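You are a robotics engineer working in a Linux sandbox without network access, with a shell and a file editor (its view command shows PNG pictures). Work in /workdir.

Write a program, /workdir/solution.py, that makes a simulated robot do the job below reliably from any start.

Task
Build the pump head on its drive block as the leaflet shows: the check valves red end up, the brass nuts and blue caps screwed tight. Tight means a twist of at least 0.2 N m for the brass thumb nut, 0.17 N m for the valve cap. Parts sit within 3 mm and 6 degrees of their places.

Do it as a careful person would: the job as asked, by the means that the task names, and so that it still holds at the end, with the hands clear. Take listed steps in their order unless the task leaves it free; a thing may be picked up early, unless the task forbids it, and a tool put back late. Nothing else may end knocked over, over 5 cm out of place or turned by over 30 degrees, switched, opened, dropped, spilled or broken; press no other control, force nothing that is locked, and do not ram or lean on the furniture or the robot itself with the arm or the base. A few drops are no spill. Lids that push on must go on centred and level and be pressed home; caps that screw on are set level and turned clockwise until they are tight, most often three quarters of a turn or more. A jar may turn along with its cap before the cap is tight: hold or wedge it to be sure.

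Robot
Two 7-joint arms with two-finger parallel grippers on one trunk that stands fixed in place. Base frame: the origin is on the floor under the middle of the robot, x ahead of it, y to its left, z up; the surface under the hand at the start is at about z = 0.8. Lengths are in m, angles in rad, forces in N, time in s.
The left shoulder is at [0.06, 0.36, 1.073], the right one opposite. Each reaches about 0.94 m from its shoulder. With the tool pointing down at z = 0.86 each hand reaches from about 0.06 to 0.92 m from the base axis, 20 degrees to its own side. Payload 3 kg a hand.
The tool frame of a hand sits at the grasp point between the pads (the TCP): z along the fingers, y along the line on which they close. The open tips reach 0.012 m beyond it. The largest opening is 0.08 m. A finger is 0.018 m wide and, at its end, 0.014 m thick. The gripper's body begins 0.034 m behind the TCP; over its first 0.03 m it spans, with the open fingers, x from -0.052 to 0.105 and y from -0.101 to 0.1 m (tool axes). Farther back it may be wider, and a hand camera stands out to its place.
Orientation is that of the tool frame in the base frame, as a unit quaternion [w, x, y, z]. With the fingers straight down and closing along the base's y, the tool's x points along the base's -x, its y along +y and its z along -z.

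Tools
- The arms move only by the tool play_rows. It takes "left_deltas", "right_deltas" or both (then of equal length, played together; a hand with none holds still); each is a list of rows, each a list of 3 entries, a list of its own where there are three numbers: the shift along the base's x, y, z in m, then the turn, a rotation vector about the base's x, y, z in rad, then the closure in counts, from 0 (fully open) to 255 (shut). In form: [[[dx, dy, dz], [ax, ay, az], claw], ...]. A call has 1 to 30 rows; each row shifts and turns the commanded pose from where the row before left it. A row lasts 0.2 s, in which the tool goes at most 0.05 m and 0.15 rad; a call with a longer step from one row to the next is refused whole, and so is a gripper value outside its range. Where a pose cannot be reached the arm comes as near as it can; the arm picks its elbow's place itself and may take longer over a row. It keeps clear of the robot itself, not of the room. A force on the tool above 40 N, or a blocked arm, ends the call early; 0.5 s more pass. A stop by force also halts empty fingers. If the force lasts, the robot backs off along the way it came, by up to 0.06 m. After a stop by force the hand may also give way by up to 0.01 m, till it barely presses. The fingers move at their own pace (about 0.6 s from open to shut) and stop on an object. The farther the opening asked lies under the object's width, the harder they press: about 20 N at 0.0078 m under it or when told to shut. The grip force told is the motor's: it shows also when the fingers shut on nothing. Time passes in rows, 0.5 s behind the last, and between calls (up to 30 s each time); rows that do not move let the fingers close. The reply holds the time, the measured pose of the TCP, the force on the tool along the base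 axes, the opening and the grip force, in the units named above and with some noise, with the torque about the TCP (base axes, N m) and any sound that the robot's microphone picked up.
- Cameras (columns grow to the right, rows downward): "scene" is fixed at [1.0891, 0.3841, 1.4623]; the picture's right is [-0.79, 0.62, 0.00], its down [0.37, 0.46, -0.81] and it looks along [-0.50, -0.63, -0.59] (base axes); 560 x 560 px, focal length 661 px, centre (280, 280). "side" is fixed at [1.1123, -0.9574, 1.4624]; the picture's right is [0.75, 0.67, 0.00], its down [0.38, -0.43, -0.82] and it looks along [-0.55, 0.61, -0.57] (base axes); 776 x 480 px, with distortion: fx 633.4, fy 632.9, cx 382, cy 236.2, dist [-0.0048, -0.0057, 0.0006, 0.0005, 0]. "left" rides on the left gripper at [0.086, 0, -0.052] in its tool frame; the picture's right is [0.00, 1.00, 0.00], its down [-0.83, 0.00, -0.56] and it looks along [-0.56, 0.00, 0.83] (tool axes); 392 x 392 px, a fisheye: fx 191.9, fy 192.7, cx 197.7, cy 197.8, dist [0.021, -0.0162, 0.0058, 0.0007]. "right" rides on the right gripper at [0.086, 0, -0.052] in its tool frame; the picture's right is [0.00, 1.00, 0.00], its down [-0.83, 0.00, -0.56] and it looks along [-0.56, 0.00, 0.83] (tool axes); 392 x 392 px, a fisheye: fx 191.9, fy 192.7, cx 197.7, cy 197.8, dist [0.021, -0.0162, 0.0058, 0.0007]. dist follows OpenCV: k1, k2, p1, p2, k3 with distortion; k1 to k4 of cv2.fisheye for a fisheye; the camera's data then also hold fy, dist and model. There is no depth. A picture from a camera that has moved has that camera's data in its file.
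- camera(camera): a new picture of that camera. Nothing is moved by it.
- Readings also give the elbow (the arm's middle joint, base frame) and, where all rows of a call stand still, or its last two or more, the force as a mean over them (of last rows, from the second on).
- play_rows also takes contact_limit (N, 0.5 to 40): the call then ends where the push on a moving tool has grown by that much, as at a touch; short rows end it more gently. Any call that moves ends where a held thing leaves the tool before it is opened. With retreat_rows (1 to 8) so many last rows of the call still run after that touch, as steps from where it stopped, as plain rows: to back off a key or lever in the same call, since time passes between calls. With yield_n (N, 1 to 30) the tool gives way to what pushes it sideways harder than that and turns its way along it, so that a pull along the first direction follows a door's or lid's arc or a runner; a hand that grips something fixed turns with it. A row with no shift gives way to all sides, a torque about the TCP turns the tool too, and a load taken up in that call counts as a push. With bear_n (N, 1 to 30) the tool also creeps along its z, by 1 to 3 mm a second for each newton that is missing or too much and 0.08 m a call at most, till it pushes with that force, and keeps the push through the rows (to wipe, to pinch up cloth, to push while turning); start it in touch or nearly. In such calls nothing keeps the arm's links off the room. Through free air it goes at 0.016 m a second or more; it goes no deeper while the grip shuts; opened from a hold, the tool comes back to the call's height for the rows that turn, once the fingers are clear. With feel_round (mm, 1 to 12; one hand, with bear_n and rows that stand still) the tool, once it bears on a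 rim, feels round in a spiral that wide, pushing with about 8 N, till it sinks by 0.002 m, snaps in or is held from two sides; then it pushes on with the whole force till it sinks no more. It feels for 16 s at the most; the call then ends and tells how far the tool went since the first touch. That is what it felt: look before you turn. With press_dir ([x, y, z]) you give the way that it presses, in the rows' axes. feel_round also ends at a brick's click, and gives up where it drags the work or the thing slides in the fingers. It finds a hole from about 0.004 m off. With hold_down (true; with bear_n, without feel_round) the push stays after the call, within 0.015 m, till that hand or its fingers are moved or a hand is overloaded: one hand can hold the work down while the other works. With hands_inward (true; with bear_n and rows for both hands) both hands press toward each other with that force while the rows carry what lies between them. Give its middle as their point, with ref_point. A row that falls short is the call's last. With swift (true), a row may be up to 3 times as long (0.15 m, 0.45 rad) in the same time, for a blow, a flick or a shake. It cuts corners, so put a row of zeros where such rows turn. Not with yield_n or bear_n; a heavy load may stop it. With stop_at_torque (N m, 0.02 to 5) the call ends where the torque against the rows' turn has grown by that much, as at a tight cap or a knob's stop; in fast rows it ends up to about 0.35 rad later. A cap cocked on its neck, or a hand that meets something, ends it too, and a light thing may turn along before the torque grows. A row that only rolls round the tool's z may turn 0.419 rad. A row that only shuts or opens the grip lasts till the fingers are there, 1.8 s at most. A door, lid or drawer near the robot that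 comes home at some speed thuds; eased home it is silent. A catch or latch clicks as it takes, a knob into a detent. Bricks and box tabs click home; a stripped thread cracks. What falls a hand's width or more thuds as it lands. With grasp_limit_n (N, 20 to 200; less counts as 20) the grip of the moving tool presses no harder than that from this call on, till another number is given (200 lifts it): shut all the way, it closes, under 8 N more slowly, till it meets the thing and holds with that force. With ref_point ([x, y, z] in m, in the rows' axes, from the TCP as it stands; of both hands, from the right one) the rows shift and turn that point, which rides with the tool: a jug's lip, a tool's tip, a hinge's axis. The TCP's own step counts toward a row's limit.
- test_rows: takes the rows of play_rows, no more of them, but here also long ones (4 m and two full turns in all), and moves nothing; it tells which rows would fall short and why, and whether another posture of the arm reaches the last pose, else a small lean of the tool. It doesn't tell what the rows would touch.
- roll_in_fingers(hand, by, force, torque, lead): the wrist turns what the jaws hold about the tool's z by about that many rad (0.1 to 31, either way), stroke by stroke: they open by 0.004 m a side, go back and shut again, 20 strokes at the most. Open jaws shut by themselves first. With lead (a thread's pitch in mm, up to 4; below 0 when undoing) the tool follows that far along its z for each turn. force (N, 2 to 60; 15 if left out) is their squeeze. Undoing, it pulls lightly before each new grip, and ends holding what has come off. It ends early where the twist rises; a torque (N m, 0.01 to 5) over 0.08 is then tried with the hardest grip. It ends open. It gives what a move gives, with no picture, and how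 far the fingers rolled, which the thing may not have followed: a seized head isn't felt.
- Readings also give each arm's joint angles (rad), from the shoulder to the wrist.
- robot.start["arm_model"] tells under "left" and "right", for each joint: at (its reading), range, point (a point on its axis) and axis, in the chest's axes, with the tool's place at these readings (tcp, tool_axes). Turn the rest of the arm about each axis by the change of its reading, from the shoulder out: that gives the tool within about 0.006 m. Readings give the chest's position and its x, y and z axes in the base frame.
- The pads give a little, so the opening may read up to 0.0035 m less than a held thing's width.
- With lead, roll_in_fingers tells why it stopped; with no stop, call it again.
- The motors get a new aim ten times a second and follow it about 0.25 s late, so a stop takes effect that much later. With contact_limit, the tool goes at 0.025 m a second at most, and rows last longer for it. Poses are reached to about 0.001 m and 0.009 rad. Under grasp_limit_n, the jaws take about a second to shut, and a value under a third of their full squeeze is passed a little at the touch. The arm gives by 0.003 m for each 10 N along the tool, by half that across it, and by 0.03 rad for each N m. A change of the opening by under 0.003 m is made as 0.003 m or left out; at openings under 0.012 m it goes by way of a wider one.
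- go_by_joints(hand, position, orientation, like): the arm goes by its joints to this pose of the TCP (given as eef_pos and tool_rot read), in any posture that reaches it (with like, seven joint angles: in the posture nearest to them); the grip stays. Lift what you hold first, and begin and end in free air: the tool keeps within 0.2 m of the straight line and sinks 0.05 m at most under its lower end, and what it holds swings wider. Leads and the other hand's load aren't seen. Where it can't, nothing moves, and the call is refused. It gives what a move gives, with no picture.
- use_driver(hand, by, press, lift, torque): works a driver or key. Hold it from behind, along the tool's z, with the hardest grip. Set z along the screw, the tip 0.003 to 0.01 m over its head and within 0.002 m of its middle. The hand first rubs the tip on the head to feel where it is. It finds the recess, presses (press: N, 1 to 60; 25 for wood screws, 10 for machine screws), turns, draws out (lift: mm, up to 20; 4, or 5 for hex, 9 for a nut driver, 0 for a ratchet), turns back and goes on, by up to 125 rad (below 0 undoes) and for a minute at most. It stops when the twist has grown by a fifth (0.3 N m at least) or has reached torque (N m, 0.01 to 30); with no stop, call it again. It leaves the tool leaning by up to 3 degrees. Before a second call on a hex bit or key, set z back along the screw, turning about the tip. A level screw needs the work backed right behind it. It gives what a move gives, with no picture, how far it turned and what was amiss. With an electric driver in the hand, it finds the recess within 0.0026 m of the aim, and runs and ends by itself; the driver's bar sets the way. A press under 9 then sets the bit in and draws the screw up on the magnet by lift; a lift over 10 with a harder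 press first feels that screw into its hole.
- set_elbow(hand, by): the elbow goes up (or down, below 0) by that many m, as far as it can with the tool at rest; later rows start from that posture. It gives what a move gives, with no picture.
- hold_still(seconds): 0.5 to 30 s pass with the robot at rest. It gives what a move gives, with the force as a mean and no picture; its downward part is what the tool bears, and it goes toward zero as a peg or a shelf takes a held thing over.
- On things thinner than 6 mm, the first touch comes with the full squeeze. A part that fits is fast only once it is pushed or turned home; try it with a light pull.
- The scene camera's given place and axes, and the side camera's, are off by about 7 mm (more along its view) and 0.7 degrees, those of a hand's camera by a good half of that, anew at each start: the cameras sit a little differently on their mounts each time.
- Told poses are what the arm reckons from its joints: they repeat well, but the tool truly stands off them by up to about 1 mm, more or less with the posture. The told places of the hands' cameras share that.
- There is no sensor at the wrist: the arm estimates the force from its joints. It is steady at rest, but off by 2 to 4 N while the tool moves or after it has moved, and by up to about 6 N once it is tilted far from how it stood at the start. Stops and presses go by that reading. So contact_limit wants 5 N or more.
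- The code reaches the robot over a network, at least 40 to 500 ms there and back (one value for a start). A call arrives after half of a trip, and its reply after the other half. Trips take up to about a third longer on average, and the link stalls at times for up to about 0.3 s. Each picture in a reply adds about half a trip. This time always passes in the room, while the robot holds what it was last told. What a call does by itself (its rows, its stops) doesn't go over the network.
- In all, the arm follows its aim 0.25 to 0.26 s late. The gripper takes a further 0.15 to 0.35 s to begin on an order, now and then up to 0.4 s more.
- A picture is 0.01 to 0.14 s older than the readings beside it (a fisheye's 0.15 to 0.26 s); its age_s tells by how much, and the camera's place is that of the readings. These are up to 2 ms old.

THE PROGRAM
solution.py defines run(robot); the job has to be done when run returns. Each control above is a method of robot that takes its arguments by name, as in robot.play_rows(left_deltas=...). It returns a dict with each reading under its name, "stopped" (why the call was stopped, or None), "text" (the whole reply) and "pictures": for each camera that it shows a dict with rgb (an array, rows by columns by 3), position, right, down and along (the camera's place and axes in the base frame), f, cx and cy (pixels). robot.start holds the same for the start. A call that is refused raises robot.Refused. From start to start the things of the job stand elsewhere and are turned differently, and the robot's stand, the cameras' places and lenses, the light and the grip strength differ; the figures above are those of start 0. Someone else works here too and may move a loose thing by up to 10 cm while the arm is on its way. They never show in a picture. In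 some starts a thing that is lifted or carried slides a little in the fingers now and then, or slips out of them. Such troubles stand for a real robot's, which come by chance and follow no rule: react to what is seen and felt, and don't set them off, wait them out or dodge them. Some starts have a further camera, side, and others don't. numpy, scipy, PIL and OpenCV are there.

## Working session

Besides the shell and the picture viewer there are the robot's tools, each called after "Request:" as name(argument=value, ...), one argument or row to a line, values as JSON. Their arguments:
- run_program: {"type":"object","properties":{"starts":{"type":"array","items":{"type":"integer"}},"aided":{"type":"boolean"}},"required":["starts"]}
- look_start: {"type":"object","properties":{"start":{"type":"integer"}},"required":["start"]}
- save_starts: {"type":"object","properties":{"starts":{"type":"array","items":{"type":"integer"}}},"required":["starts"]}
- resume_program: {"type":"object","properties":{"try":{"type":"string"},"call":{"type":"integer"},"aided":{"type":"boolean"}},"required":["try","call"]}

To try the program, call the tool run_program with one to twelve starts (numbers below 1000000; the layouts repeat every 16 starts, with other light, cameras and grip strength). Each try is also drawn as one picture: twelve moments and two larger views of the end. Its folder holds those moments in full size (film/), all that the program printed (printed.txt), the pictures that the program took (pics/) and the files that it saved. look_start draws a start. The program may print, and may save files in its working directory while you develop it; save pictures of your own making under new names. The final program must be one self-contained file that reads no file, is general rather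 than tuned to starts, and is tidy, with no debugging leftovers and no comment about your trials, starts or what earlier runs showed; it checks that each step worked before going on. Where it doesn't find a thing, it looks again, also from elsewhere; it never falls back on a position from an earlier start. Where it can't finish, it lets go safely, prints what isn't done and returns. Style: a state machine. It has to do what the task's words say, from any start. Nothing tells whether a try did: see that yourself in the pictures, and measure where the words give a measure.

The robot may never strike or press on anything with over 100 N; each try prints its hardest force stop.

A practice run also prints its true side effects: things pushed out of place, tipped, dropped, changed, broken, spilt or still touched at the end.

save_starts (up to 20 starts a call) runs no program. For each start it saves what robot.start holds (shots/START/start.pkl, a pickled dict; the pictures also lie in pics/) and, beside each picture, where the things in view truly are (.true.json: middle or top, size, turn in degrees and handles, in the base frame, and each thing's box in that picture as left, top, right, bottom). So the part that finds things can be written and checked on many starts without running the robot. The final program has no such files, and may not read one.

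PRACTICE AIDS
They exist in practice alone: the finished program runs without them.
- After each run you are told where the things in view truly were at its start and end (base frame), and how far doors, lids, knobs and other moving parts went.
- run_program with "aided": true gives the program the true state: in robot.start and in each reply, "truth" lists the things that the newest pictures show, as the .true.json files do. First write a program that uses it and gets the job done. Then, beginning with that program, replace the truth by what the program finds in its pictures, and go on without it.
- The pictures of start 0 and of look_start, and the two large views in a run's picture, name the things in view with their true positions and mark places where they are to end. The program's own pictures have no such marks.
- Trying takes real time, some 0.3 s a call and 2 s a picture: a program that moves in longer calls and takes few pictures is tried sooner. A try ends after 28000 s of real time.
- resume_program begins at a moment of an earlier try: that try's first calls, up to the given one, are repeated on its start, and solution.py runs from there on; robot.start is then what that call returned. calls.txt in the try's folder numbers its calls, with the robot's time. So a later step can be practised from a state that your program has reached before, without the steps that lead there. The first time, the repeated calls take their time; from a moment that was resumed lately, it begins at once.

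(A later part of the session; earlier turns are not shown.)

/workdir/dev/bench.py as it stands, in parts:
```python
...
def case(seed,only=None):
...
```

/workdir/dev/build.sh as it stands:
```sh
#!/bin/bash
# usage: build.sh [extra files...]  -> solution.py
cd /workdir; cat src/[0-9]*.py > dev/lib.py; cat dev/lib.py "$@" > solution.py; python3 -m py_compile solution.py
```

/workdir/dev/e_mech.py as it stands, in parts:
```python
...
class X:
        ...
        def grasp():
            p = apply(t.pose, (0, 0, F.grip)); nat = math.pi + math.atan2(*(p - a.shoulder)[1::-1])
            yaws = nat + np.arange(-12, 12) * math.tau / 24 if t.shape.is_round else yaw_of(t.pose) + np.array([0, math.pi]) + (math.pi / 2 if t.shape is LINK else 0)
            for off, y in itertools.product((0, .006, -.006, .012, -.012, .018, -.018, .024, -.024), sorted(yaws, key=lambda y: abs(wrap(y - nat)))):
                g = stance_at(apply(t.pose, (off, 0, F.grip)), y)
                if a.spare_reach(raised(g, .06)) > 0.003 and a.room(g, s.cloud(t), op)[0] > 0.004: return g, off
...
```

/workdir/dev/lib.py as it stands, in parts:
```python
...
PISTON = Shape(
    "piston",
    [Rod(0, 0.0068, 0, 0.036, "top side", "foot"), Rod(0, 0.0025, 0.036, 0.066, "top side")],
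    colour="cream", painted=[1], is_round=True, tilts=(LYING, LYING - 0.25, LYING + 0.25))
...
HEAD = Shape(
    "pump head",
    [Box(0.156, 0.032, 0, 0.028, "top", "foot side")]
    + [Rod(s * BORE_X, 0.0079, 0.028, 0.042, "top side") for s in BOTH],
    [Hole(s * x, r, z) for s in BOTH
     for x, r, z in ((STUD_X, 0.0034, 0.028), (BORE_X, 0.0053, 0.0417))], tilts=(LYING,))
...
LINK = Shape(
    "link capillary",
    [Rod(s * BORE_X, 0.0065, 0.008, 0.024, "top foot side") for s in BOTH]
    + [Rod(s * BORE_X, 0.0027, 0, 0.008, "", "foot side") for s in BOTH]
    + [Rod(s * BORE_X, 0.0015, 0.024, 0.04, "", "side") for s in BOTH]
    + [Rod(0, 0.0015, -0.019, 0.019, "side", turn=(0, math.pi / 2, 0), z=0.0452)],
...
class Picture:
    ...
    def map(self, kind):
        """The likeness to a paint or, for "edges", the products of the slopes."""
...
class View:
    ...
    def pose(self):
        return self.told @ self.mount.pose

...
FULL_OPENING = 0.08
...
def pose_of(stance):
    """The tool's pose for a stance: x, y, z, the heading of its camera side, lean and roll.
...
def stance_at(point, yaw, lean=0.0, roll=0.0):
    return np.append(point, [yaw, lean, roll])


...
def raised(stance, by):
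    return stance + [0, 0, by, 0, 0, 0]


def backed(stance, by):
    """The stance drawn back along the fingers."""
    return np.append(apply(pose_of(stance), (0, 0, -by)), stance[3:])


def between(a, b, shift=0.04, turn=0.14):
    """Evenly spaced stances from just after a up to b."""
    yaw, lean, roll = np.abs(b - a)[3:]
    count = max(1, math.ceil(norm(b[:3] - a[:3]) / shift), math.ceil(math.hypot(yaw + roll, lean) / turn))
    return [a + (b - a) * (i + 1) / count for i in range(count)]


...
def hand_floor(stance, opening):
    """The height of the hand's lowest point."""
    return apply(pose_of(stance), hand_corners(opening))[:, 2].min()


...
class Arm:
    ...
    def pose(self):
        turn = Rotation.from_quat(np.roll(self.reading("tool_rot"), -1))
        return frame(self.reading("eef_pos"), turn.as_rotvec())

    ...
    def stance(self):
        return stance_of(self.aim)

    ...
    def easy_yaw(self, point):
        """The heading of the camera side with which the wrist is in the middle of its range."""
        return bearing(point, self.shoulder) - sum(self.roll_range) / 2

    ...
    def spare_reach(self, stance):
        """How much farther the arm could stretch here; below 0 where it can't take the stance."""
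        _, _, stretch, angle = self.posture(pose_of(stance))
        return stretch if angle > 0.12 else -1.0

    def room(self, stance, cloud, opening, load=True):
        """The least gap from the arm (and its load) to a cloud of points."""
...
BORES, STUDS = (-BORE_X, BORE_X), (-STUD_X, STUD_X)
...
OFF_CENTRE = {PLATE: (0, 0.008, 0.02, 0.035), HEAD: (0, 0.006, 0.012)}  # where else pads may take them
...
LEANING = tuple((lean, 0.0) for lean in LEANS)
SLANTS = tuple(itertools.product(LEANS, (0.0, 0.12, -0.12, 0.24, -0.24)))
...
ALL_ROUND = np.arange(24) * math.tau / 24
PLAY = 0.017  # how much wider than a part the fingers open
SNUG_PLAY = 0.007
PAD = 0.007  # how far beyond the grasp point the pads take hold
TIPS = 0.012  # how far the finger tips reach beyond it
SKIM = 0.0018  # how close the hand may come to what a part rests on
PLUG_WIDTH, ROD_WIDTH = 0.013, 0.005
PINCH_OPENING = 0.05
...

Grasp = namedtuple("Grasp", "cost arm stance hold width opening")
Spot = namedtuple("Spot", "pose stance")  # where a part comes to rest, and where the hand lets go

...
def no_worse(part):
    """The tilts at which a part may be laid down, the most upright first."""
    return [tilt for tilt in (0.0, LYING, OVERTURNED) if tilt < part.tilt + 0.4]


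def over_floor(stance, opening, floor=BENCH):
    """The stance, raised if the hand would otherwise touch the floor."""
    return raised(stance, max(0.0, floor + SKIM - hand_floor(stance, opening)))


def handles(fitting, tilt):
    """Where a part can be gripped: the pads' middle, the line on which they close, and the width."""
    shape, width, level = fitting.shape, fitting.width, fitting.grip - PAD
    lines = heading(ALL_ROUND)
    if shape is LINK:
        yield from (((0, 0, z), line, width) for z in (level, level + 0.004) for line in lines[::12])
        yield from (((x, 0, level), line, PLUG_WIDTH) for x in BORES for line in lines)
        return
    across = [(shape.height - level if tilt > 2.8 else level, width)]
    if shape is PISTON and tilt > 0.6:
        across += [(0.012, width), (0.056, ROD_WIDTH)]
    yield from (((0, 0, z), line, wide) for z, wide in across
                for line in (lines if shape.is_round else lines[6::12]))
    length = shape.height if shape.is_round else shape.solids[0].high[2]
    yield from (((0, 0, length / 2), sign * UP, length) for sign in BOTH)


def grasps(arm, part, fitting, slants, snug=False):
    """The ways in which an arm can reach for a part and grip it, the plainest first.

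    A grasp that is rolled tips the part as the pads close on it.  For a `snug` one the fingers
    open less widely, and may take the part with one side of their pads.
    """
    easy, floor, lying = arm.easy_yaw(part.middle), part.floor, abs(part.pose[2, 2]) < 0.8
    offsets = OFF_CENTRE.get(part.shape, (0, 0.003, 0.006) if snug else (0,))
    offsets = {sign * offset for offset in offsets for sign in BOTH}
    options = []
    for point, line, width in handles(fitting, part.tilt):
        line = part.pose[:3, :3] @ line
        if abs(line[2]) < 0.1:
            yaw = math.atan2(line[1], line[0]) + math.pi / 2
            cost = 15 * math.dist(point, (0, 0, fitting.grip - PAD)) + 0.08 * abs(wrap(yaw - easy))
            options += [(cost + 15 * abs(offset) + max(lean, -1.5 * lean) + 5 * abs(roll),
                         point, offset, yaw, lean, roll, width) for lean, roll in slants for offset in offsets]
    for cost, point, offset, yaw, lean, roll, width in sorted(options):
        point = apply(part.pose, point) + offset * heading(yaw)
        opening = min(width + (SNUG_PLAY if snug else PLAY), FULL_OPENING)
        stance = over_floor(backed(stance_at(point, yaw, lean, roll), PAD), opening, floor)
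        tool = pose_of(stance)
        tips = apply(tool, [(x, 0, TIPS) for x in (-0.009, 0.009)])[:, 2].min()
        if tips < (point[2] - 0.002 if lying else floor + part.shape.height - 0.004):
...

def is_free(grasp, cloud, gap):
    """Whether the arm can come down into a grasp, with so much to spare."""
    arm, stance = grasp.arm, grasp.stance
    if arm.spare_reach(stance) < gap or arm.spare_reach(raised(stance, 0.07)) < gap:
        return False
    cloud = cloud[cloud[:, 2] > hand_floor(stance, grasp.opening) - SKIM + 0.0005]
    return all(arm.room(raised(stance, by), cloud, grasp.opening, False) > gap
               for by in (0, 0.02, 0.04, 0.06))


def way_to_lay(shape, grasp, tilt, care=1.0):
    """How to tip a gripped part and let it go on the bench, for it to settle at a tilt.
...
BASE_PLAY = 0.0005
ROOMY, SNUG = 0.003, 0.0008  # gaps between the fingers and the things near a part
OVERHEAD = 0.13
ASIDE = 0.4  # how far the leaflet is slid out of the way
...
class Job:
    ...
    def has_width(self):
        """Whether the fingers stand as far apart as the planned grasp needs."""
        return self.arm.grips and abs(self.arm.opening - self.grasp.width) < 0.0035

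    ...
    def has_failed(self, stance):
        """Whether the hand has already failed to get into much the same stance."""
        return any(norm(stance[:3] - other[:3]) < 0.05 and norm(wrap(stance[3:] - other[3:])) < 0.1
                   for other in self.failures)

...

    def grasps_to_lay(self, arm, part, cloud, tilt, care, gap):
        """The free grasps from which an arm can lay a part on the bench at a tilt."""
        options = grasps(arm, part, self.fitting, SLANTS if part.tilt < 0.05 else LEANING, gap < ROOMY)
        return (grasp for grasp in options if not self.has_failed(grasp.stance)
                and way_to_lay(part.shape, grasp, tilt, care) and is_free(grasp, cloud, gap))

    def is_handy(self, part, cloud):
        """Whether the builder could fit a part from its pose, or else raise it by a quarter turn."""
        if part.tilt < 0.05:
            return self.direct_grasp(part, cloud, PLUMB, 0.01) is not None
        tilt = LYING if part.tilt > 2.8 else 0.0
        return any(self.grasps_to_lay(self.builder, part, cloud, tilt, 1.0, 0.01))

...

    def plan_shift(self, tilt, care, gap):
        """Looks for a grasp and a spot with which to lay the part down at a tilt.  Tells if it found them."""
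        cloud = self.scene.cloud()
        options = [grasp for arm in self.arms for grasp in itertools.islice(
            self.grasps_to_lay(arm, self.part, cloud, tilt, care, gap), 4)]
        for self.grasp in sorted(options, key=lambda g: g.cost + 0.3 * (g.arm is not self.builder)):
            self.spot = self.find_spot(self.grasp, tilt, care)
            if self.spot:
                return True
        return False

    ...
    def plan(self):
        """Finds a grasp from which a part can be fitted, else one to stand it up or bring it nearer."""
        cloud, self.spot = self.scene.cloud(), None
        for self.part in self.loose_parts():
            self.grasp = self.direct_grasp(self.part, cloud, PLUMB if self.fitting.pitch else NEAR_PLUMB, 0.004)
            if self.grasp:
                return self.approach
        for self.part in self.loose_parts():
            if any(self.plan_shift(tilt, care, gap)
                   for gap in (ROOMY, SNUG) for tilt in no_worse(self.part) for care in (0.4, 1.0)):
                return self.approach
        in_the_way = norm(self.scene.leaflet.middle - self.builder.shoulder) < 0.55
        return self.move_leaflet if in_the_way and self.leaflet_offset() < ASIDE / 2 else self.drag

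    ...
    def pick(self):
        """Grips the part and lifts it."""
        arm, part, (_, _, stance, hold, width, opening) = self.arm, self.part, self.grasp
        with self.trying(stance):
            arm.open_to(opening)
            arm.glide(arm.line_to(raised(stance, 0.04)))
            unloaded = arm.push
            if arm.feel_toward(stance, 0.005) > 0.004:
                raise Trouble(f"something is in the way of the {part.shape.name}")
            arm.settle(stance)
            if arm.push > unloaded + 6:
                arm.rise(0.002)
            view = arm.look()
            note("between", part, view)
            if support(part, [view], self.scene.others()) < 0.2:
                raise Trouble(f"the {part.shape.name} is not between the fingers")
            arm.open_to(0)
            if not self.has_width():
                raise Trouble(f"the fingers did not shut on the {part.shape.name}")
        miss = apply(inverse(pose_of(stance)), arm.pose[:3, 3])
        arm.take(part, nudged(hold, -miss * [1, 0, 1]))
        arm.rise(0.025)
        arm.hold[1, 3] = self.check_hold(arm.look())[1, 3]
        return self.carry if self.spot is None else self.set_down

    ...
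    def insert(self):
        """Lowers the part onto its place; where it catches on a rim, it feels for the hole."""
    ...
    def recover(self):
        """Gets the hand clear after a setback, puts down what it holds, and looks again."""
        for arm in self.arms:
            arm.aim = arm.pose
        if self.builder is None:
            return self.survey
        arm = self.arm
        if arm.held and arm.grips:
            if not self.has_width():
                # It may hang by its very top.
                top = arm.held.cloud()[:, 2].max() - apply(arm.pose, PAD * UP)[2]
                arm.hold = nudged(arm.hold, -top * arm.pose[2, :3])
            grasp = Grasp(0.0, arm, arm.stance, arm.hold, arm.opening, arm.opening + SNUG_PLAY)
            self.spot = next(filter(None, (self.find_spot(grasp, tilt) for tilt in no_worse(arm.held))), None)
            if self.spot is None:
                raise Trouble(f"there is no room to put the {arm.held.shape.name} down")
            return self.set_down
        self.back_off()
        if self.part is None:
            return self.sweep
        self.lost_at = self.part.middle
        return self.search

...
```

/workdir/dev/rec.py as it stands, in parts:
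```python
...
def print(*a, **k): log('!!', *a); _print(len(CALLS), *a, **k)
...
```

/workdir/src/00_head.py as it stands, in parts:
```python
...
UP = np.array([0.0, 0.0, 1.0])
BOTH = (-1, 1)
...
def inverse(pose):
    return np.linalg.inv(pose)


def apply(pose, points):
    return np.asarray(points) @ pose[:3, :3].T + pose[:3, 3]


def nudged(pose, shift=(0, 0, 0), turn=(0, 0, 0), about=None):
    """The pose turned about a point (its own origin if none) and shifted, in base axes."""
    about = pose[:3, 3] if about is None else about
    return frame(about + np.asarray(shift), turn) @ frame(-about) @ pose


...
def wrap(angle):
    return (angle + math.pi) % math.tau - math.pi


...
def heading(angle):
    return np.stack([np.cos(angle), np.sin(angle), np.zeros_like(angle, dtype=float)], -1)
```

```bash
cd /workdir && cat dev/bench.py dev/dropper.py dev/rec.py; cat dev/plans.py; cat dev/mock.py
```

```text
"""random falls, planned offline:  bench.py seed count [shape filter]"""
import sys,pickle,collections,warnings; sys.path.insert(0,'/workdir/dev')
from plans import *
from scipy.spatial import KDTree
np.set_printoptions(precision=3,suppress=True,linewidth=200)
TILTS={'piston':[1.57]*5+[0],'wash plate':[0,0,1.57],'piston seal':[0,0,1.57],'pump head':[0,0,1.57],'brass thumb nut':[0,0,3.14,1.57,.8],'check valve':[1.57]*5+[0,3.14],'valve cap':[0,1.57,1.57,3.14],'link capillary':[1.57]}
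def dense(t):
    return t.cloud()
def case(seed,only=None):
    rng=np.random.default_rng(seed); n=seed%16; j=setup(n); j.arm=j.builder
    ks=[k for k,(f,x) in enumerate(j.steps) if not only or any(o in f.shape.name for o in only)]; k=rng.choice(ks)
    for _ in range(k):
        j.part=None; j.choose(); p=j.loose_parts()[0]; p.pose=j.place_at(j.fitting.seat); p.fitted=True; j.steps.pop(0)
    j.part=None; j.choose(); p=j.part=j.loose_parts()[0]; a=p.middle; b=j.place_at(0)[:3,3]
    others=j.scene.others(p); cloud=j.scene.cloud(p); tree=KDTree(cloud)
    tops=[(t,s) for t in others if t.shape is not S.LEAFLET for s in t.shape.solids if isinstance(s,S.Box)]
    def free(t): return tree.query(t.cloud()[t.cloud()[:,2]>t.floor+.0045])[0].min(initial=1)>.0035 and not any(o.contains(t.cloud()+.001*S.UP).any() for o in others if S.norm(o.middle-t.middle)<o.shape.radius+t.shape.radius)
    for _ in range(2000):
        xy=(a+rng.uniform(0,1.1)*(b-a))[:2]+rng.normal(0,.035,2); tilt=rng.choice(TILTS[p.shape.name]); tilt={1.57:S.LYING,3.14:S.OVERTURNED}.get(tilt,tilt); yaw=rng.uniform(-3.14,3.14); floor=S.BENCH
        for t,s in tops:
            q=S.apply(S.inverse(t.pose),[*xy,0])
            if (abs(q[:2])<s.high[:2]-.003).all(): floor=max(floor,t.pose[2,3]+s.high[2]+s.crown)
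        if floor>S.BENCH+.03 and (rng.uniform()<.8 or p.shape in (S.PLATE,S.HEAD)): continue
        mk=lambda xy:S.Thing(p.shape,S.upright(*xy,floor,yaw)@p.shape.laid(tilt))
        if not free(mk(xy)): continue
        if floor==S.BENCH and p.shape.is_round and tilt==S.LYING and rng.uniform()<.6:
            way=S.heading(yaw)[:2]*rng.choice([-1,1])*.002
            for _ in range(int(rng.uniform(0,75))):
                if not free(mk(xy+way)): break
                xy=xy+way
        if xy[0]>.36: break
    p.pose=mk(xy).pose; j.loose_parts=lambda:[p]
    return j,p,f"{seed} L{n} {p.shape.name.split()[-1]} t{tilt:.1f} z{(floor-.8)*1e3:.0f} at{xy.round(3)} blk{S.apply(S.inverse(j.scene.block.pose),p.middle)[:2].round(3)} gap{tree.query(p.cloud()[p.cloud()[:,2]>floor+.0045])[0].min(initial=1)*1e3:.0f}"
def solve(j,p):
    out=[]; t0=time.time()
    for _ in range(7):
        st=j.plan().__name__
        if st=='move_leaflet':
            L=j.scene.leaflet; j.leaflet_home=L.pose; L.pose=S.leaflet_track(L.pose,S.ASIDE); out.append('LEAFLET'); continue
        if st in('drag','nudge'):
            try:
                if st=='drag':
                    if p.shape not in (S.PLATE,S.HEAD) and p.tilt<1: raise S.Trouble()
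                    w=S.drag_way(j.nearest_arm(p.middle),p,j.scene.cloud(p)); p.pose=S.nudged(p.pose,(w[-1]-w[0])[:3]); out.append('drag'); continue
                else: p.pose=j.spot.pose; out.append('nudge'); continue
            except S.Trouble: return False,out+['STUCK'],time.time()-t0
        if j.spot is None: return True,out,time.time()-t0
        g=j.grasp; q=j.part; q.pose=j.spot.pose; out.append(f"{'' if q is p else q.shape.name}{g.arm.side[0]}:w{g.width*1e3:.0f},l{g.stance[4]:.2f}>{j.spot.stance[4]:.2f},r{j.spot.stance[5]:.1f},t{q.tilt:.1f}")
    return False,out+['LOOP'],time.time()-t0
if __name__=='__main__':
    a,n=int(sys.argv[1]),int(sys.argv[2]); tally=collections.Counter()
    for seed in range(a,a+n):
        j,p,name=case(seed,sys.argv[3:]); ok,out,t=solve(j,p); tally[p.shape.name.split()[-1],ok]+=1
        print('OK ' if ok else 'BAD',name,f'{t:.0f}s',*out,flush=True)
    print(sorted(tally.items()))

# practice only: lets each kind of part fall once, and checks that it is found and stood up again
_rng = np.random.default_rng()
DROP = dict(done=False, t=0)
KINDS = globals().get('KINDS') or [PISTON, PISTON, PLATE, SEAL, HEAD, NUT, VALVE, CAP, LINK]
FULL = globals().get('FULL', False)
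_init, _carry, _approach, _choose, _loose = Job.__init__, Job.carry, Job.approach, Job.choose, Job.loose_parts
def __init__(self, robot):
    _init(self, robot)
    if not FULL: self.steps = [(f, f.places[0]) for k in KINDS for f in FITTINGS if f.shape is k]
def _let_fall(self):
    arm, cloud = self.arm, self.scene.cloud()
    start, goal = arm.stance, self.scene.block.middle
    hard = not FULL and self.part.shape in (PLATE, HEAD, SEAL, NUT, CAP, LINK)
    for k in range(200):
        t = _rng.uniform(0.0, 1.0 if FULL else 0.7)
        xy = start[:2] + t * (goal - start[:3])[:2]
        lean, roll = (_rng.uniform(0.7, 1.3), 0.0) if hard and k < 150 else (start[4], 0.0)
        if hard and self.part.shape in (PLATE, HEAD, LINK) and k < 150: lean, roll = 0.0, _rng.choice([-1, 1]) * _rng.uniform(0.7, 1.0)
        stance = stance_at((*xy, BENCH + _rng.uniform(0.09, 0.15) + 0.03 * FULL), start[3] + (_rng.uniform(-3, 3) if hard else 0), lean, roll)
        if arm.can_take(stance, cloud) and arm.try_travel(stance, cloud): break
    log('DROPPING', self.part, arm.stance)
    rows = lambda claw: {f"{arm.side}_deltas": [[[0, 0, 0], [0, 0, 0], claw]]}
    self.robot.play_rows(**rows(int(255 * (1 - min(0.08, arm.opening + 0.012) / 0.08))))
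    self.robot.play_rows(**rows(255))
    DROP.update(done=True, t=self.arms[0].readings['time_s'], step=len(self.steps))
    arm.play([arm.stance])
def carry(self):
    if DROP.get('step') != len(self.steps):
        DROP.update(done=False, step=len(self.steps))
        if not FULL or _rng.uniform() < FULL: _let_fall(self)
    return _carry(self)
def _next(self, verdict):
    print('VERDICT', self.steps[0][0].shape.name, verdict, f"{self.arms[0].readings['time_s'] - DROP['t']:.0f}s", 'tries', self.tries, _truth_of(self.part) if self.part else '')
    self.steps.pop(0); self.tries = 0; DROP.update(done=False)
    if self.part: self.part.skip = True
    self.part = None
    return self.choose
def approach(self):
    state = _approach(self)
    if not FULL and DROP['done'] and self.spot is None and state.__name__ == 'pick':
        return _next(self, 'ok')
    return state
def choose(self):
    if not FULL and self.steps and self.tries > 11 and not self.arm.held:
        for p in self.loose_parts(): p.skip = True
        return _next(self, 'FAILED')
    return _choose(self)
_pick = Job.pick
def pick(self):
    if not DROP['done']: DROP['rest'] = [p for p in self.scene.all_of(self.part.shape) if p is not self.part]
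    return _pick(self)
def loose_parts(self):
    return [p for p in _loose(self) if not getattr(p, 'skip', False) and not (DROP['done'] and not FULL and p in DROP['rest'])]
Job.__init__, Job.carry, Job.approach, Job.choose, Job.loose_parts, Job.pick = __init__, carry, approach, choose, loose_parts, pick


import pickle, traceback, time as _time
np.set_printoptions(precision=4, suppress=True, linewidth=160)
REC, CALLS, LOG = [], [], []
_look, _call = Arm.look, Arm.call
def _rec_call(self, control, **arguments):
    reply = _call(self, control, **arguments)
    CALLS.append(dict(side=self.side, control=control, args=arguments, aim=self.aim.copy(), pose=self.pose,
                      held=(self.held.shape.name, self.hold.copy()) if self.held else None,
                      reply={k: v for k, v in reply.items() if k not in ('pictures',)}, tag=getattr(Arm, 'tag', '')))
    if control == 'camera':
        picture = dict(reply["pictures"][self.side])
        picture['rgb'] = cv2.imencode('.png', np.ascontiguousarray(picture['rgb']), [cv2.IMWRITE_PNG_COMPRESSION, 1])[1]
        REC.append(dict(side=self.side, picture=picture, tool=self.pose, opening=self.opening, tag=getattr(Arm, 'tag', ''),
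                    truth=reply.get('truth'), mount=self.mount.error.copy(), time=self.readings['time_s'], call=len(CALLS),
                    held=(self.held.shape.name, self.hold.copy()) if self.held else None,
                    q=self.reading('joint angles'), elbow=self.reading('elbow')))
    return reply
def _rec_look(self, *a, **k):
    view = _look(self, *a, **k); view.index = len(REC) - 1
    return view
Arm.look, Arm.call = _rec_look, _rec_call
def save_rec():
    for i in range(0, len(REC), 80): pickle.dump(REC[i:i + 80], open(f'rec{i // 80}.pkl', 'wb'))
    pickle.dump((STOCKS, PLANS), open('moments.pkl', 'wb')); pickle.dump(CALLS, open('calls.pkl', 'wb')); open('log.txt', 'w').write('\n'.join(LOG) + '\n')

SHAPES = {'pump drive block': BLOCK, 'wash plate': PLATE, 'pump head': HEAD, 'piston': PISTON, 'piston seal': SEAL, 'check valve': VALVE,
          'link capillary': LINK, 'brass thumb nut': NUT, 'valve cap': CAP, 'leaflet': LEAFLET, 'piston holder': PISTON_HOLDER, 'check valve holder': VALVE_HOLDER}
def true_things(lists):
    out = {}
    for L in lists:
        for t in L or []:
            if t['name'] in SHAPES:
                out[(t['name'], round(t['centre'][0], 2), round(t['centre'][1], 2))] = Thing(SHAPES[t['name']], upright(*t['centre'][:2], t['foot_top_z'][0], math.radians(t['yaw'])))
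    return list(out.values())

def _truth_of(thing):
    T = [t for t in (CALLS[-1]['reply'].get('truth') or [] if CALLS else []) if SHAPES.get(t['name']) is thing.shape]
    if not T: return ''
    t = min(T, key=lambda t: norm(np.subtract(t['centre'], thing.middle)))
    return f"<true {((np.subtract(t['centre'], thing.middle)) * 1e3).round(1)} z{t['foot_top_z'][0]} yaw{t['yaw']:.0f} tilt{t['tilt']}>"
def _fmt(x):
    if isinstance(x, Thing): return f"{x.shape.name}@{x.pose[:3, 3]}/{math.degrees(yaw_of(x.pose)):.1f}"
    if isinstance(x, Shape): return x.name
    if isinstance(x, View): return f"#{x.index}"
    if isinstance(x, Find): return f"{x.merit:.2f}{x.thing.middle[:2].round(3)}"
    if isinstance(x, list): return '[' + ' '.join(map(_fmt, x[:6])) + ']'
    if isinstance(x, float): return f'{x:.4f}'
    return str(x)
JOB = [None]
def log(*a): LOG.append(f"{len(CALLS):4d} " + ' '.join(map(_fmt, a)))
def note(kind, *a):
    j = JOB[0]
    if kind == 'error':
        if isinstance(a[0], TimeoutError): raise a[0]
        if not isinstance(a[0], (Trouble, j.robot.Refused)): print('BUG', traceback.format_exc()[-900:])
    elif kind == 'measure':
        thing, found, merit, views = a
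        log('  measure', thing.shape, ((found.pose - thing.pose)[:3, 3] * 1e3).round(1), f'merit {merit:.2f}', views[-4:], _truth_of(found))
    elif kind == 'hold':
        kept, views = a
        log('  hold', ((kept.pose - j.arm.hold)[:3, 3] * 1e3).round(2), f'sup {support(kept, views):.2f}', f'w {j.arm.opening}', views, _truth_of(j.part))
    elif kind == 'slide':
        merit, slid, kept, views = a
        log('    slide', f'{merit:.2f}', ((slid.middle - kept.middle) * 1e3).round(1), np.degrees(turn_between(kept.pose, slid.pose)).round(1))
    elif kind in ('between', 'over'):
        log('  ' + kind, f'sup {support(a[0], [a[1]], j.scene.things):.2f}', a[1], _truth_of(a[0]))
    elif kind == 'calibrate':
        log('  calibrate', *a, [(m.error * 1e3).round(1) for m in {v.mount for v in a[2]}], _truth_of(a[1]))
    else: log('  ' + kind, *a, _truth_of(j.part) if j.part else '')
_print = print
def print(*a, **k): log('!!', *a); _print(len(CALLS), *a, **k)
def _wrap(name):
    f = getattr(Job, name)
    def g(self):
        Arm.tag = name; JOB[0] = self
        extra = ''
        if name in ('approach', 'set_down') and self.grasp: extra = f"{self.grasp.arm.side} {self.grasp.stance.round(3)} spot {None if self.spot is None else (self.spot.pose[:3, 3].round(3), round(Thing(self.part.shape, self.spot.pose).tilt, 2), self.spot.stance.round(2))}"
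        log(name.upper(), f"t{self.arms[0].readings['time_s']:.0f}", self.part or '', extra)
        return f(self)
    g.__name__ = name; setattr(Job, name, g)
for _n in STATES if 'STATES' in globals() else [n for n in 'survey calibrate sweep search examine plan approach pick set_down drag carry insert screw tighten let_go push_home inspect recover finish move_leaflet return_leaflet review stand_up'.split() if hasattr(Job, n)]: _wrap(_n)
STOCKS = []
_take = Scene.take_stock
def _rec_take(self, views, area):
    STOCKS.append(dict(call=len(CALLS), tag=Arm.tag, views=[v.index for v in views], area=area, astray=[s.name for s in self.astray],
                       things=[(t.shape.name, t.pose.copy(), t.fitted, t.held, t.doubtful) for t in self.things]))
    return _take(self, views, area)
Scene.take_stock = _rec_take
PLANS = []
_plan = Job.plan
def plan(self):
    PLANS.append(dict(call=len(CALLS), steps=len(self.steps), fitting=self.fitting.shape.name, x=self.x, builder=self.builder.side, readings={k: v for k, v in self.arms[0].readings.items() if k not in ('pictures', 'truth')},
                      things=[(t.shape.name, t.pose.copy(), t.fitted, t.held, t.doubtful) for t in self.scene.things]))
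    return _plan(self)
Job.plan = plan
_run = run
def run(robot):
    try:
        _run(robot)
    finally:
        save_rec()
"""plans every part of a layout on its own, and the routes for it"""
import sys,os,time,importlib.util,numpy as np,math
sys.path.insert(0,'/workdir/dev'); from mock import Mock
spec=importlib.util.spec_from_file_location('sol','/workdir/solution.py'); S=importlib.util.module_from_spec(spec); spec.loader.exec_module(S)
S.note=lambda *a:None
def setup(n):
    m=Mock(n%16); j=S.Job(m); j.scene.things=S.true_things([m.start['truth']]); j.arm=j.arms[0]
    if not j.scene.all_of(S.LEAFLET): j.scene.things.append(S.Thing(S.LEAFLET,S.upright(.974,.408,.8,-1.57)))
    j.builder=j.nearest_arm(j.scene.block.middle)
    return j
def plan_all(j,limit=99):
    out=[]
    while j.steps:
        j.part=None; j.choose(); t=time.time(); st=j.plan(); t=time.time()-t; g=j.grasp; p=j.part
        r=min(S.norm((p.middle-a.shoulder)[:2]) for a in j.arms); name=f"{p.shape.name.split()[-1]}({p.middle[0]:.2f},{p.middle[1]:.2f},r{r:.2f})"+(f' {t:.0f}s' if t>2 else '')
        if st.__name__=='move_leaflet':
            L=j.scene.leaflet; j.leaflet_home=L.pose; arm=j.nearest_arm(L.middle)
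            try: w=S.leaflet_way(arm,L,L.pose,S.ASIDE,j.scene.cloud(L)); out.append(f"LEAFLET for {name} {w[0].round(2)}")
            except S.Trouble as e: out.append(f'**{e}')
            L.pose=S.leaflet_track(L.pose,S.ASIDE); continue
        if st.__name__!='approach': out.append(f"**{name} {st.__name__}"+('(nospot)' if g else ''))
        elif j.spot is not None: out.append(f"{name} {g.arm.side[0]} l{g.stance[4]:.2f}"+(f" ROLL{g.stance[5]:.2f}" if g.stance[5] else '')+f"->({j.spot.pose[0,3]:.2f},{j.spot.pose[1,3]:.2f})")
        elif g.stance[4]: out.append(f"{name} direct l{g.stance[4]:.2f}")
        p.pose=j.place_at(j.fitting.seat); p.fitted=True; j.steps.pop(0)
    if j.leaflet_home is not None:
        L=j.scene.leaflet
        try: w=S.leaflet_way(j.nearest_arm(L.middle),L,j.leaflet_home,0,j.scene.cloud(L)); out.append(f"BACK {w[0].round(2)}")
        except S.Trouble as e: out.append(f'**back {e}')
    return out
if __name__=='__main__':
  for n in map(int,sys.argv[1:]):
    j=setup(n); t0=time.time(); out=plan_all(j)
    print(n,f'{time.time()-t0:.0f}s','; '.join(out),flush=True)
"""kinematic stand-in for the robot, to catch plain bugs before a real run"""
import pickle, json, glob, numpy as np, sys
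from scipy.spatial.transform import Rotation as Rot
class Mock:
    class Refused(Exception): pass
    def __init__(s,n):
        s.start=pickle.load(open(f'/workdir/shots/{n}/start.pkl','rb'))
        s.start['truth']=[t for f in glob.glob(f'/workdir/shots/{n}/pics/*.true.json') for t in json.load(open(f))['things']]
        s.r={k:v for k,v in s.start.items() if k not in('pictures','arm_model','truth')}; s.calls=0; s.job=None
    def play_rows(s,**k):
        s.calls+=1
        if s.calls>2200: raise TimeoutError
        for h in('left','right'):
            rows=k.get(h+'_deltas')
            if not rows: continue
            assert 1<=len(rows)<=30; json.dumps(k)
            p=np.array(s.r[h+'_eef_pos']); R=Rot.from_quat(np.roll(s.r[h+'_tool_rot'],-1))
            for d,a,c in rows:
                assert np.linalg.norm(d)<=.05 and (np.linalg.norm(a)<=.15 or np.linalg.norm(a)<=.41 and np.linalg.norm(a[:2])<.02),(d,a)
                p=p+d; R=Rot.from_rotvec(a)*R
            s.r[h+'_eef_pos']=p.tolist(); s.r[h+'_tool_rot']=np.roll(R.as_quat(),1).tolist(); s.r[h+'_grip_width']=.08*(1-c/255); s.r['time_s']+=.2*len(rows)+.7
            j=s.job(); s.r[h+'_gripper_force']=0
            if c==255 and j.part and j.grasp and j.steps: s.r[h+'_grip_width']=j.grasp.width; s.r[h+'_gripper_force']=20
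            s.r[h+'_force']=[0,0,40 if sys._getframe(4).f_code.co_name=='press' else 0]
            if s.r[h+'_force'][2]: s.r[h+'_eef_pos'][2]-=.006
        return dict(s.r,pictures={},text='',stopped='the torque' if 'stop_at_torque' in k else None)
    def set_elbow(s,**k): return dict(s.r,pictures={},text='')
    def roll_in_fingers(s,**k): return dict(s.r,pictures={},text='')
    def test_rows(s,**k): return dict(text='every row is in reach')
    def hold_still(s,**k): return dict(s.r,pictures={},text='')
    def camera(s,camera):
        s.calls+=1; p=dict(s.start['pictures'][camera]); p['rgb']=p['rgb']*0
        R0=Rot.from_quat(np.roll(s.start[camera+'_tool_rot'],-1)); R=Rot.from_quat(np.roll(s.r[camera+'_tool_rot'],-1))*R0.inv()
        p['position']=R.apply(np.subtract(p['position'],s.start[camera+'_eef_pos']))+s.r[camera+'_eef_pos']
        for k in('right','down','along'): p[k]=R.apply(p[k])
        return dict(pictures={camera:p},stopped=None,text='',truth=s.start['truth'])
if __name__=='__main__':
    import runpy,time,os
    os.makedirs('/tmp/mock',exist_ok=True); os.chdir('/tmp/mock')
    g=runpy.run_path('/workdir/solution.py')
    for n in map(int,sys.argv[1:]):
        m=Mock(n); t=time.time(); g['run'](m); print(n,'calls',m.calls,'sim',round(m.r['time_s']),'cpu',round(time.time()-t,1),len(g['REC'])); g['REC'].clear()
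```

```bash
cd /workdir && export OMP_NUM_THREADS=1 && dev/build.sh dev/rec.py && cat > /tmp/h.py <<'EOF'
import sys; sys.path.insert(0,'/workdir/dev')
from bench import *
j,p,name=case(9); print(name)
cloud=j.scene.cloud()
for arm in j.arms:
    gs=list(S.grasps(arm,p,j.fitting,S.LEANING))
    print(arm.side,len(gs))
    for g in gs[:400]:
        w=S.way_to_lay(p.shape,g,0.0,1.0)
        if w is not None or g is gs[0]:
            print('  ',round(g.cost,2),g.stance.round(2),g.width,None if w is None else w.stance.round(2),S.is_free(g,cloud,.003))
EOF
timeout 300 python3 /tmp/h.py | head -70
```

```text
9 L9 head t1.6 z0 at[ 0.619 -0.418] blk[ 0.214 -0.   ] gap13
left 130
   0.02 [ 0.61 -0.42  0.82  1.36  0.    0.  ] 0.028 None False
right 130
   0.07 [ 0.61 -0.42  0.82  4.5   0.    0.  ] 0.028 None True
```

```bash
cd /workdir && export OMP_NUM_THREADS=1 && cat > /tmp/h.py <<'EOF'
import sys; sys.path.insert(0,'/workdir/dev')
from bench import *
for seed in map(int,sys.argv[1:]):
  j,p,name=case(seed); print(name)
  cloud=j.scene.cloud()
  for arm in j.arms:
    gs=list(S.grasps(arm,p,j.fitting,S.LEANING,True))
    ws=[g for g in gs if S.way_to_lay(p.shape,g,0.0,1.0)]
    fr=[g for g in gs if S.is_free(g,cloud,.0008)]
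    re=[g for g in gs if arm.spare_reach(g.stance)>0]
    print(arm.side,'grasps',len(gs),'reach',len(re),'lay',len(ws),'free',len(fr),'both',sum(any(g is w for w in ws) for g in fr))
    for g in fr[:5]:
        w=S.way_to_lay(p.shape,g,0.0,1.0)
        print('  ',round(g.cost,2),g.stance.round(2),g.width,None if w is None else w.stance.round(2))
EOF
timeout 500 python3 /tmp/h.py 31 76 53 87 1026 1029 1052| head -90
```

```text
31 L15 nut t0.8 z0 at[ 0.918 -0.55 ] blk[ 0.191 -0.102] gap90
left grasps 130 reach 0 lay 94 free 0 both 0
right grasps 130 reach 40 lay 94 free 0 both 0
76 L12 nut t0.8 z15 at[ 0.738 -0.197] blk[0.054 0.042] gap5
left grasps 130 reach 16 lay 94 free 0 both 0
right grasps 130 reach 130 lay 94 free 0 both 0
53 L5 valve t1.6 z15 at[ 0.713 -0.09 ] blk[ 0.04  -0.043] gap5
left grasps 240 reach 109 lay 26 free 0 both 0
right grasps 240 reach 182 lay 26 free 0 both 0
87 L7 valve t1.6 z0 at[ 0.754 -0.173] blk[-0.045 -0.068] gap4
left grasps 240 reach 35 lay 26 free 0 both 0
right grasps 240 reach 162 lay 26 free 0 both 0
1026 L2 valve t1.6 z0 at[ 0.728 -0.276] blk[ 0.032 -0.065] gap4
left grasps 240 reach 0 lay 26 free 0 both 0
right grasps 240 reach 201 lay 26 free 0 both 0
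1029 L5 nut t1.6 z15 at[ 0.711 -0.077] blk[ 0.053 -0.041] gap4
left grasps 260 reach 167 lay 42 free 0 both 0
right grasps 260 reach 182 lay 42 free 0 both 0
1052 L12 valve t1.6 z0 at[ 0.741 -0.134] blk[-0.002  0.071] gap5
left grasps 240 reach 48 lay 26 free 0 both 0
right grasps 240 reach 155 lay 26 free 0 both 0
```

```bash
cd /workdir && export OMP_NUM_THREADS=1 && cat > /tmp/h2.py <<'EOF'
import sys; sys.path.insert(0,'/workdir/dev')
from bench import *
for seed in map(int,sys.argv[1:]):
  j,p,name=case(seed); print(name, 'axis',p.pose[:3,2].round(2))
  arm=j.arms[1]
  gs=[g for g in S.grasps(arm,p,j.fitting,S.LEANING,True) if S.way_to_lay(p.shape,g,0.0,1.0) and arm.spare_reach(g.stance)>0]
  rows=[]
  for g in gs:
    r={}
    for t in j.scene.things:
        c=t.cloud(); c=c[c[:,2]>S.hand_floor(g.stance,g.opening)-S.SKIM+.0005]
        if len(c): r[t.shape.name]=min(r.get(t.shape.name,1),min(arm.room(S.raised(g.stance,by),c,g.opening,False) for by in (0,.02,.04,.06)))
    k=min(r,key=r.get); rows.append((r[k],k,round(arm.spare_reach(S.raised(g.stance,.07)),3),g.stance.round(2),g.width))
  for r in sorted(rows,key=lambda r:-r[0])[:4]: print('   ',f'{r[0]*1e3:.1f}',*r[1:])
EOF
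timeout 500 python3 /tmp/h2.py 31 76 53 87 1026 1029 1052| head -90
```

```text
31 L15 nut t0.8 z0 at[ 0.918 -0.55 ] blk[ 0.191 -0.102] gap90 axis [ 0.64 -0.32  0.7 ]
    -47.5 leaflet 0.032 [ 0.91 -0.55  0.82 -0.46  0.58  0.  ] 0.0256
    -53.1 leaflet 0.029 [ 0.91 -0.55  0.82 -0.46  0.58  0.  ] 0.0256
    -59.2 leaflet 0.026 [ 0.91 -0.55  0.82 -0.46  0.58  0.  ] 0.0256
    -62.7 leaflet 0.02 [ 0.91 -0.55  0.82 -0.46  0.48  0.  ] 0.0256
76 L12 nut t0.8 z15 at[ 0.738 -0.197] blk[0.054 0.042] gap5 axis [-0.34  0.63  0.7 ]
    -9.1 pump head 0.066 [ 0.74 -0.21  0.83  2.06  0.58  0.  ] 0.0256
    -10.2 pump head 0.074 [ 0.74 -0.21  0.83  2.06  0.48  0.  ] 0.0256
    -10.3 drive block 0.076 [ 0.74 -0.2   0.83  2.06  0.48  0.  ] 0.0256
    -10.4 drive block 0.069 [ 0.74 -0.2   0.83  2.06  0.58  0.  ] 0.0256
53 L5 valve t1.6 z15 at[ 0.713 -0.09 ] blk[ 0.04  -0.043] gap5 axis [-0.61  0.79  0.  ]
    -16.7 pump head 0.119 [ 0.7  -0.08  0.83 -0.91  0.9   0.  ] 0.0098
    -18.6 pump head 0.119 [ 0.7  -0.08  0.83 -0.91  0.9   0.  ] 0.0098
    -19.6 pump head 0.12 [ 0.7  -0.08  0.83 -0.91  0.8   0.  ] 0.0098
    -20.5 pump head 0.119 [ 0.71 -0.08  0.83 -0.91  0.9   0.  ] 0.0098
87 L7 valve t1.6 z0 at[ 0.754 -0.173] blk[-0.045 -0.068] gap4 axis [-0.44 -0.9   0.  ]
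    -31.6 brass thumb nut 0.136 [ 0.75 -0.18  0.82  4.26 -0.35  0.  ] 0.0098
    -31.8 pump head 0.153 [ 0.75 -0.19  0.82  4.26 -0.53  0.  ] 0.0098
    -31.8 pump head 0.151 [ 0.75 -0.19  0.82  4.26 -0.48  0.  ] 0.0098
    -31.8 pump head 0.144 [ 0.75 -0.18  0.82  4.26 -0.48  0.  ] 0.0098
1026 L2 valve t1.6 z0 at[ 0.728 -0.276] blk[ 0.032 -0.065] gap4 axis [ 0.43 -0.9   0.  ]
    -14.7 drive block 0.047 [ 0.74 -0.29  0.82  2.01  0.9   0.  ] 0.0098
    -15.4 pump head 0.049 [ 0.73 -0.29  0.82  2.01  0.9   0.  ] 0.0098
    -16.2 pump head 0.059 [ 0.73 -0.29  0.82  2.01  0.8   0.  ] 0.0098
    -16.2 pump head 0.057 [ 0.74 -0.29  0.82  2.01  0.8   0.  ] 0.0098
1029 L5 nut t1.6 z15 at[ 0.711 -0.077] blk[ 0.053 -0.041] gap4 axis [-0.77  0.64  0.  ]
    -17.5 pump head 0.146 [ 0.7  -0.07  0.83 -0.7   0.9   0.  ] 0.0256
    -19.4 pump head 0.145 [ 0.7  -0.07  0.83 -0.7   0.9   0.  ] 0.0256
    -20.6 pump head 0.145 [ 0.7  -0.07  0.83 -0.7   0.8   0.  ] 0.0256
    -21.2 pump head 0.144 [ 0.71 -0.07  0.83 -0.7   0.9   0.  ] 0.0256
1052 L12 valve t1.6 z0 at[ 0.741 -0.134] blk[-0.002  0.071] gap5 axis [0.63 0.78 0.  ]
```

```bash
cd /workdir && export OMP_NUM_THREADS=1 && cp -r src old/v28 && cat > /tmp/e.py <<'EOF'
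import sys; sys.path.insert(0,'/workdir/dev'); from ed import *
between(PL,'def handles(fitting, tilt):','def is_free(','''def handles(fitting, tilt):
    """Where a part can be gripped squarely: the pads' middle, the line on which they close, and the width."""
    shape, width, level = fitting.shape, fitting.width, fitting.grip - PAD
    lines = heading(ALL_ROUND)
    if shape is LINK:
        yield from (((0, 0, z), line, width) for z in (level, level + 0.004) for line in lines[::12])
        yield from (((x, 0, level), line, PLUG_WIDTH) for x in BORES for line in lines)
        return
    if shape is HEAD and tilt > 0.6:
        yield from (((x, 0, 0.0415), line, PORT_WIDTH) for x in BORES for line in lines[::12])
    across = [(shape.height - level if tilt > 2.8 else level, width)]
    if shape is PISTON and tilt > 0.6:
        across += [(0.012, width), (0.056, ROD_WIDTH)]
    length = shape.height if shape.is_round else shape.solids[0].high[2]
    for x in {sign * x for x in OFF_CENTRE.get(shape, [0]) for sign in BOTH}:
        yield from (((x, 0, z), line, wide) for z, wide in across
                    for line in (lines if shape.is_round else lines[6::12]))
        yield from (((x, 0, length / 2), sign * UP, length) for sign in BOTH)


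def skew_handles(part):
    """The like for pads that close on a part at any angle, and turn it as they do."""
    for line in heading(ALL_ROUND) @ part.pose[:3, :3]:
        width = np.ptp(part.shape.cloud @ line)
        if width < FULL_OPENING - SNUG_PLAY:
            yield part.shape.middle, line, width


def grasps(arm, part, fitting, slants, manner=ROOMY):
    """The ways in which an arm can reach for a part and grip it, the plainest first.

    A grasp that is rolled tips the part as the pads close on it.
    """
    easy, floor, lying = arm.easy_yaw(part.middle), part.floor, abs(part.pose[2, 2]) < 0.8
    offsets = [0] if part.shape in OFF_CENTRE else manner.offsets
    options = []
    for point, line, width in skew_handles(part) if manner.skew else handles(fitting, part.tilt):
        line = part.pose[:3, :3] @ line
        if abs(line[2]) < 0.1:
            yaw = math.atan2(line[1], line[0]) + math.pi / 2
            cost = 15 * math.dist(point, (0, 0, fitting.grip - PAD)) + 0.08 * abs(wrap(yaw - easy))
            options += [(cost + 15 * abs(offset) + max(lean, -1.5 * lean) + 5 * abs(roll),
                         tuple(point), offset, yaw, lean, roll, width)
                        for lean, roll in slants for offset in offsets]
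    for cost, point, offset, yaw, lean, roll, width in sorted(options):
        point = apply(part.pose, point) + offset * heading(yaw)
        opening = min(width + manner.play, FULL_OPENING)
        stance = over_floor(backed(stance_at(point, yaw, lean, roll), PAD), opening, floor)
        tool = pose_of(stance)
        tips = apply(tool, [(x, 0, TIPS) for x in (-0.009, 0.009)])[:, 2].min()
        if tips < (point[2] - 0.002 if lying else floor + part.shape.height - 0.004):
            if roll:
                tool = nudged(tool, turn=-roll * tool[:3, 0], about=apply(tool, (0, 0, PAD)))
            yield Grasp(cost, arm, stance, inverse(tool) @ part.pose, width, opening, manner.skew)


''')
sub(PL,"PLUG_WIDTH, ROD_WIDTH = 0.013, 0.005","PLUG_WIDTH, PORT_WIDTH, ROD_WIDTH = 0.013, 0.0158, 0.005")
sub(PL,'''Grasp = namedtuple("Grasp", "cost arm stance hold width opening")
''','''# How to go about a grasp: the gap to keep from things, how much wider than the part to open, how
# far beside the pads' middle the part may lie, and whether they may close on it at any angle.
Manner = namedtuple("Manner", "gap play offsets skew")
ROOMY = Manner(0.003, PLAY, (0,), False)
SNUG = Manner(0.0008, SNUG_PLAY, (0, 0.003, -0.003, 0.006, -0.006), False)
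SKEW = Manner(0.0015, SNUG_PLAY, (0, 0.004, -0.004), True)
Grasp = namedtuple("Grasp", "cost arm stance hold width opening skew")
''')
sub(J,"ROOMY, SNUG = 0.003, 0.0008  # gaps between the fingers and the things near a part\n","")
sub(J,'''    def grasps_to_lay(self, arm, part, cloud, tilt, care, gap):
        """The free grasps from which an arm can lay a part on the bench at a tilt."""
        options = grasps(arm, part, self.fitting, SLANTS if part.tilt < 0.05 else LEANING, gap < ROOMY)
        return (grasp for grasp in options if not self.has_failed(grasp.stance)
                and way_to_lay(part.shape, grasp, tilt, care) and is_free(grasp, cloud, gap))
''','''    def grasps_to_lay(self, arm, part, cloud, tilt, care, manner):
        """The free grasps from which an arm can lay a part on the bench at a tilt."""
        options = grasps(arm, part, self.fitting, SLANTS if part.tilt < 0.05 else LEANING, manner)
        return (grasp for grasp in options if not self.has_failed(grasp.stance)
                and way_to_lay(part.shape, grasp, tilt, care) and is_free(grasp, cloud, manner.gap))
''')
sub(J,"cloud, tilt, 1.0, 0.01))","cloud, tilt, 1.0, ROOMY._replace(gap=0.01)))")
sub(J,"def plan_shift(self, tilt, care, gap):","def plan_shift(self, tilt, care, manner):")
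sub(J,"self.grasps_to_lay(arm, self.part, cloud, tilt, care, gap), 4)]","self.grasps_to_lay(arm, self.part, cloud, tilt, care, manner), 4)]")
sub(J,'''            if any(self.plan_shift(tilt, care, gap)
                   for gap in (ROOMY, SNUG) for tilt in no_worse(self.part) for care in (0.4, 1.0)):
                return self.approach
''','''            if any(self.plan_shift(tilt, care, manner)
                   for manner in (ROOMY, SNUG) for tilt in no_worse(self.part) for care in (0.4, 1.0)):
                return self.approach
            if self.part.tilt > 0.6 and self.plan_shift(self.part.tilt, 1.0, SKEW):
                return self.approach
''')
sub(J,"return self.arm.grips and abs(self.arm.opening - self.grasp.width) < 0.0035","return self.arm.grips and (self.grasp.skew or abs(self.arm.opening - self.grasp.width) < 0.0035)")
sub(J,"(_, _, stance, hold, width, opening) = self.arm","(_, _, stance, hold, _, opening, _) = self.arm")
sub(J,"arm.opening, arm.opening + SNUG_PLAY)\n","arm.opening, arm.opening + SNUG_PLAY, False)\n")
EOF
python3 /tmp/e.py && dev/build.sh dev/rec.py && (for s in 9 62 1055 1032 31 76; do timeout 200 python3 dev/bench.py $s 1 | head -1; done > /tmp/b1.txt &  for s in 53 87 1026 1029 1052; do timeout 200 python3 dev/bench.py $s 1| head -1; done > /tmp/b2.txt; wait); cat /tmp/b1.txt /tmp/b2.txt
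```

```text
OK  9 L9 head t1.6 z0 at[ 0.619 -0.418] blk[ 0.214 -0.   ] gap13 1s r:w16,l-0.20>1.37,r0.0,t0.0
OK  62 L14 head t1.6 z0 at[ 0.624 -0.439] blk[-0.175  0.107] gap4 0s r:w16,l-0.20>1.37,r0.0,t0.0
OK  1055 L15 head t1.6 z0 at[ 0.606 -0.276] blk[-0.21   0.008] gap11 1s r:w16,l-0.20>1.37,r0.0,t0.0
OK  1032 L8 head t1.6 z0 at[ 0.694 -0.192] blk[ 0.045 -0.102] gap6 0s r:w16,l-0.20>1.37,r-0.0,t0.0
OK  31 L15 nut t0.8 z0 at[ 0.918 -0.55 ] blk[ 0.191 -0.102] gap90 2s LEAFLET r:w27,l0.48>0.48,r0.0,t0.8 r:w26,l0.00>0.80,r0.0,t0.0
OK  76 L12 nut t0.8 z15 at[ 0.738 -0.197] blk[0.054 0.042] gap5 5s r:w27,l0.35>0.35,r-0.0,t0.8 r:w26,l0.00>0.80,r0.0,t0.0
OK  53 L5 valve t1.6 z15 at[ 0.713 -0.09 ] blk[ 0.04  -0.043] gap5 16s LEAFLET r:w22,l-0.48>-0.48,r0.0,t1.6 r:w10,l0.90>-0.62,r0.0,t0.0
OK  87 L7 valve t1.6 z0 at[ 0.754 -0.173] blk[-0.045 -0.068] gap4 6s r:w23,l0.00>-0.00,r0.0,t1.6 r:w10,l-0.35>1.06,r0.0,t0.0
OK  1026 L2 valve t1.6 z0 at[ 0.728 -0.276] blk[ 0.032 -0.065] gap4 6s r:w26,l-0.20>-0.20,r0.0,t1.6 r:w10,l-0.48>1.03,r-0.0,t0.0
OK  1029 L5 nut t1.6 z15 at[ 0.711 -0.077] blk[ 0.053 -0.041] gap4 7s r:w27,l0.20>0.20,r0.0,t1.6 r:w26,l-0.48>0.93,r0.0,t0.0
OK  1052 L12 valve t1.6 z0 at[ 0.741 -0.134] blk[-0.002  0.071] gap5 6s r:w22,l0.00>-0.00,r0.0,t1.6 r:w10,l-0.35>1.06,r0.0,t0.0Exception ignored on flushing sys.stdout:
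BrokenPipeError: [Errno 32] Broken pipe
Exception ignored on flushing sys.stdout:
BrokenPipeError: [Errno 32] Broken pipe
Exception ignored on flushing sys.stdout:
BrokenPipeError: [Errno 32] Broken pipe
Exception ignored on flushing sys.stdout:
BrokenPipeError: [Errno 32] Broken pipe
Exception ignored on flushing sys.stdout:
BrokenPipeError: [Errno 32] Broken pipe
```

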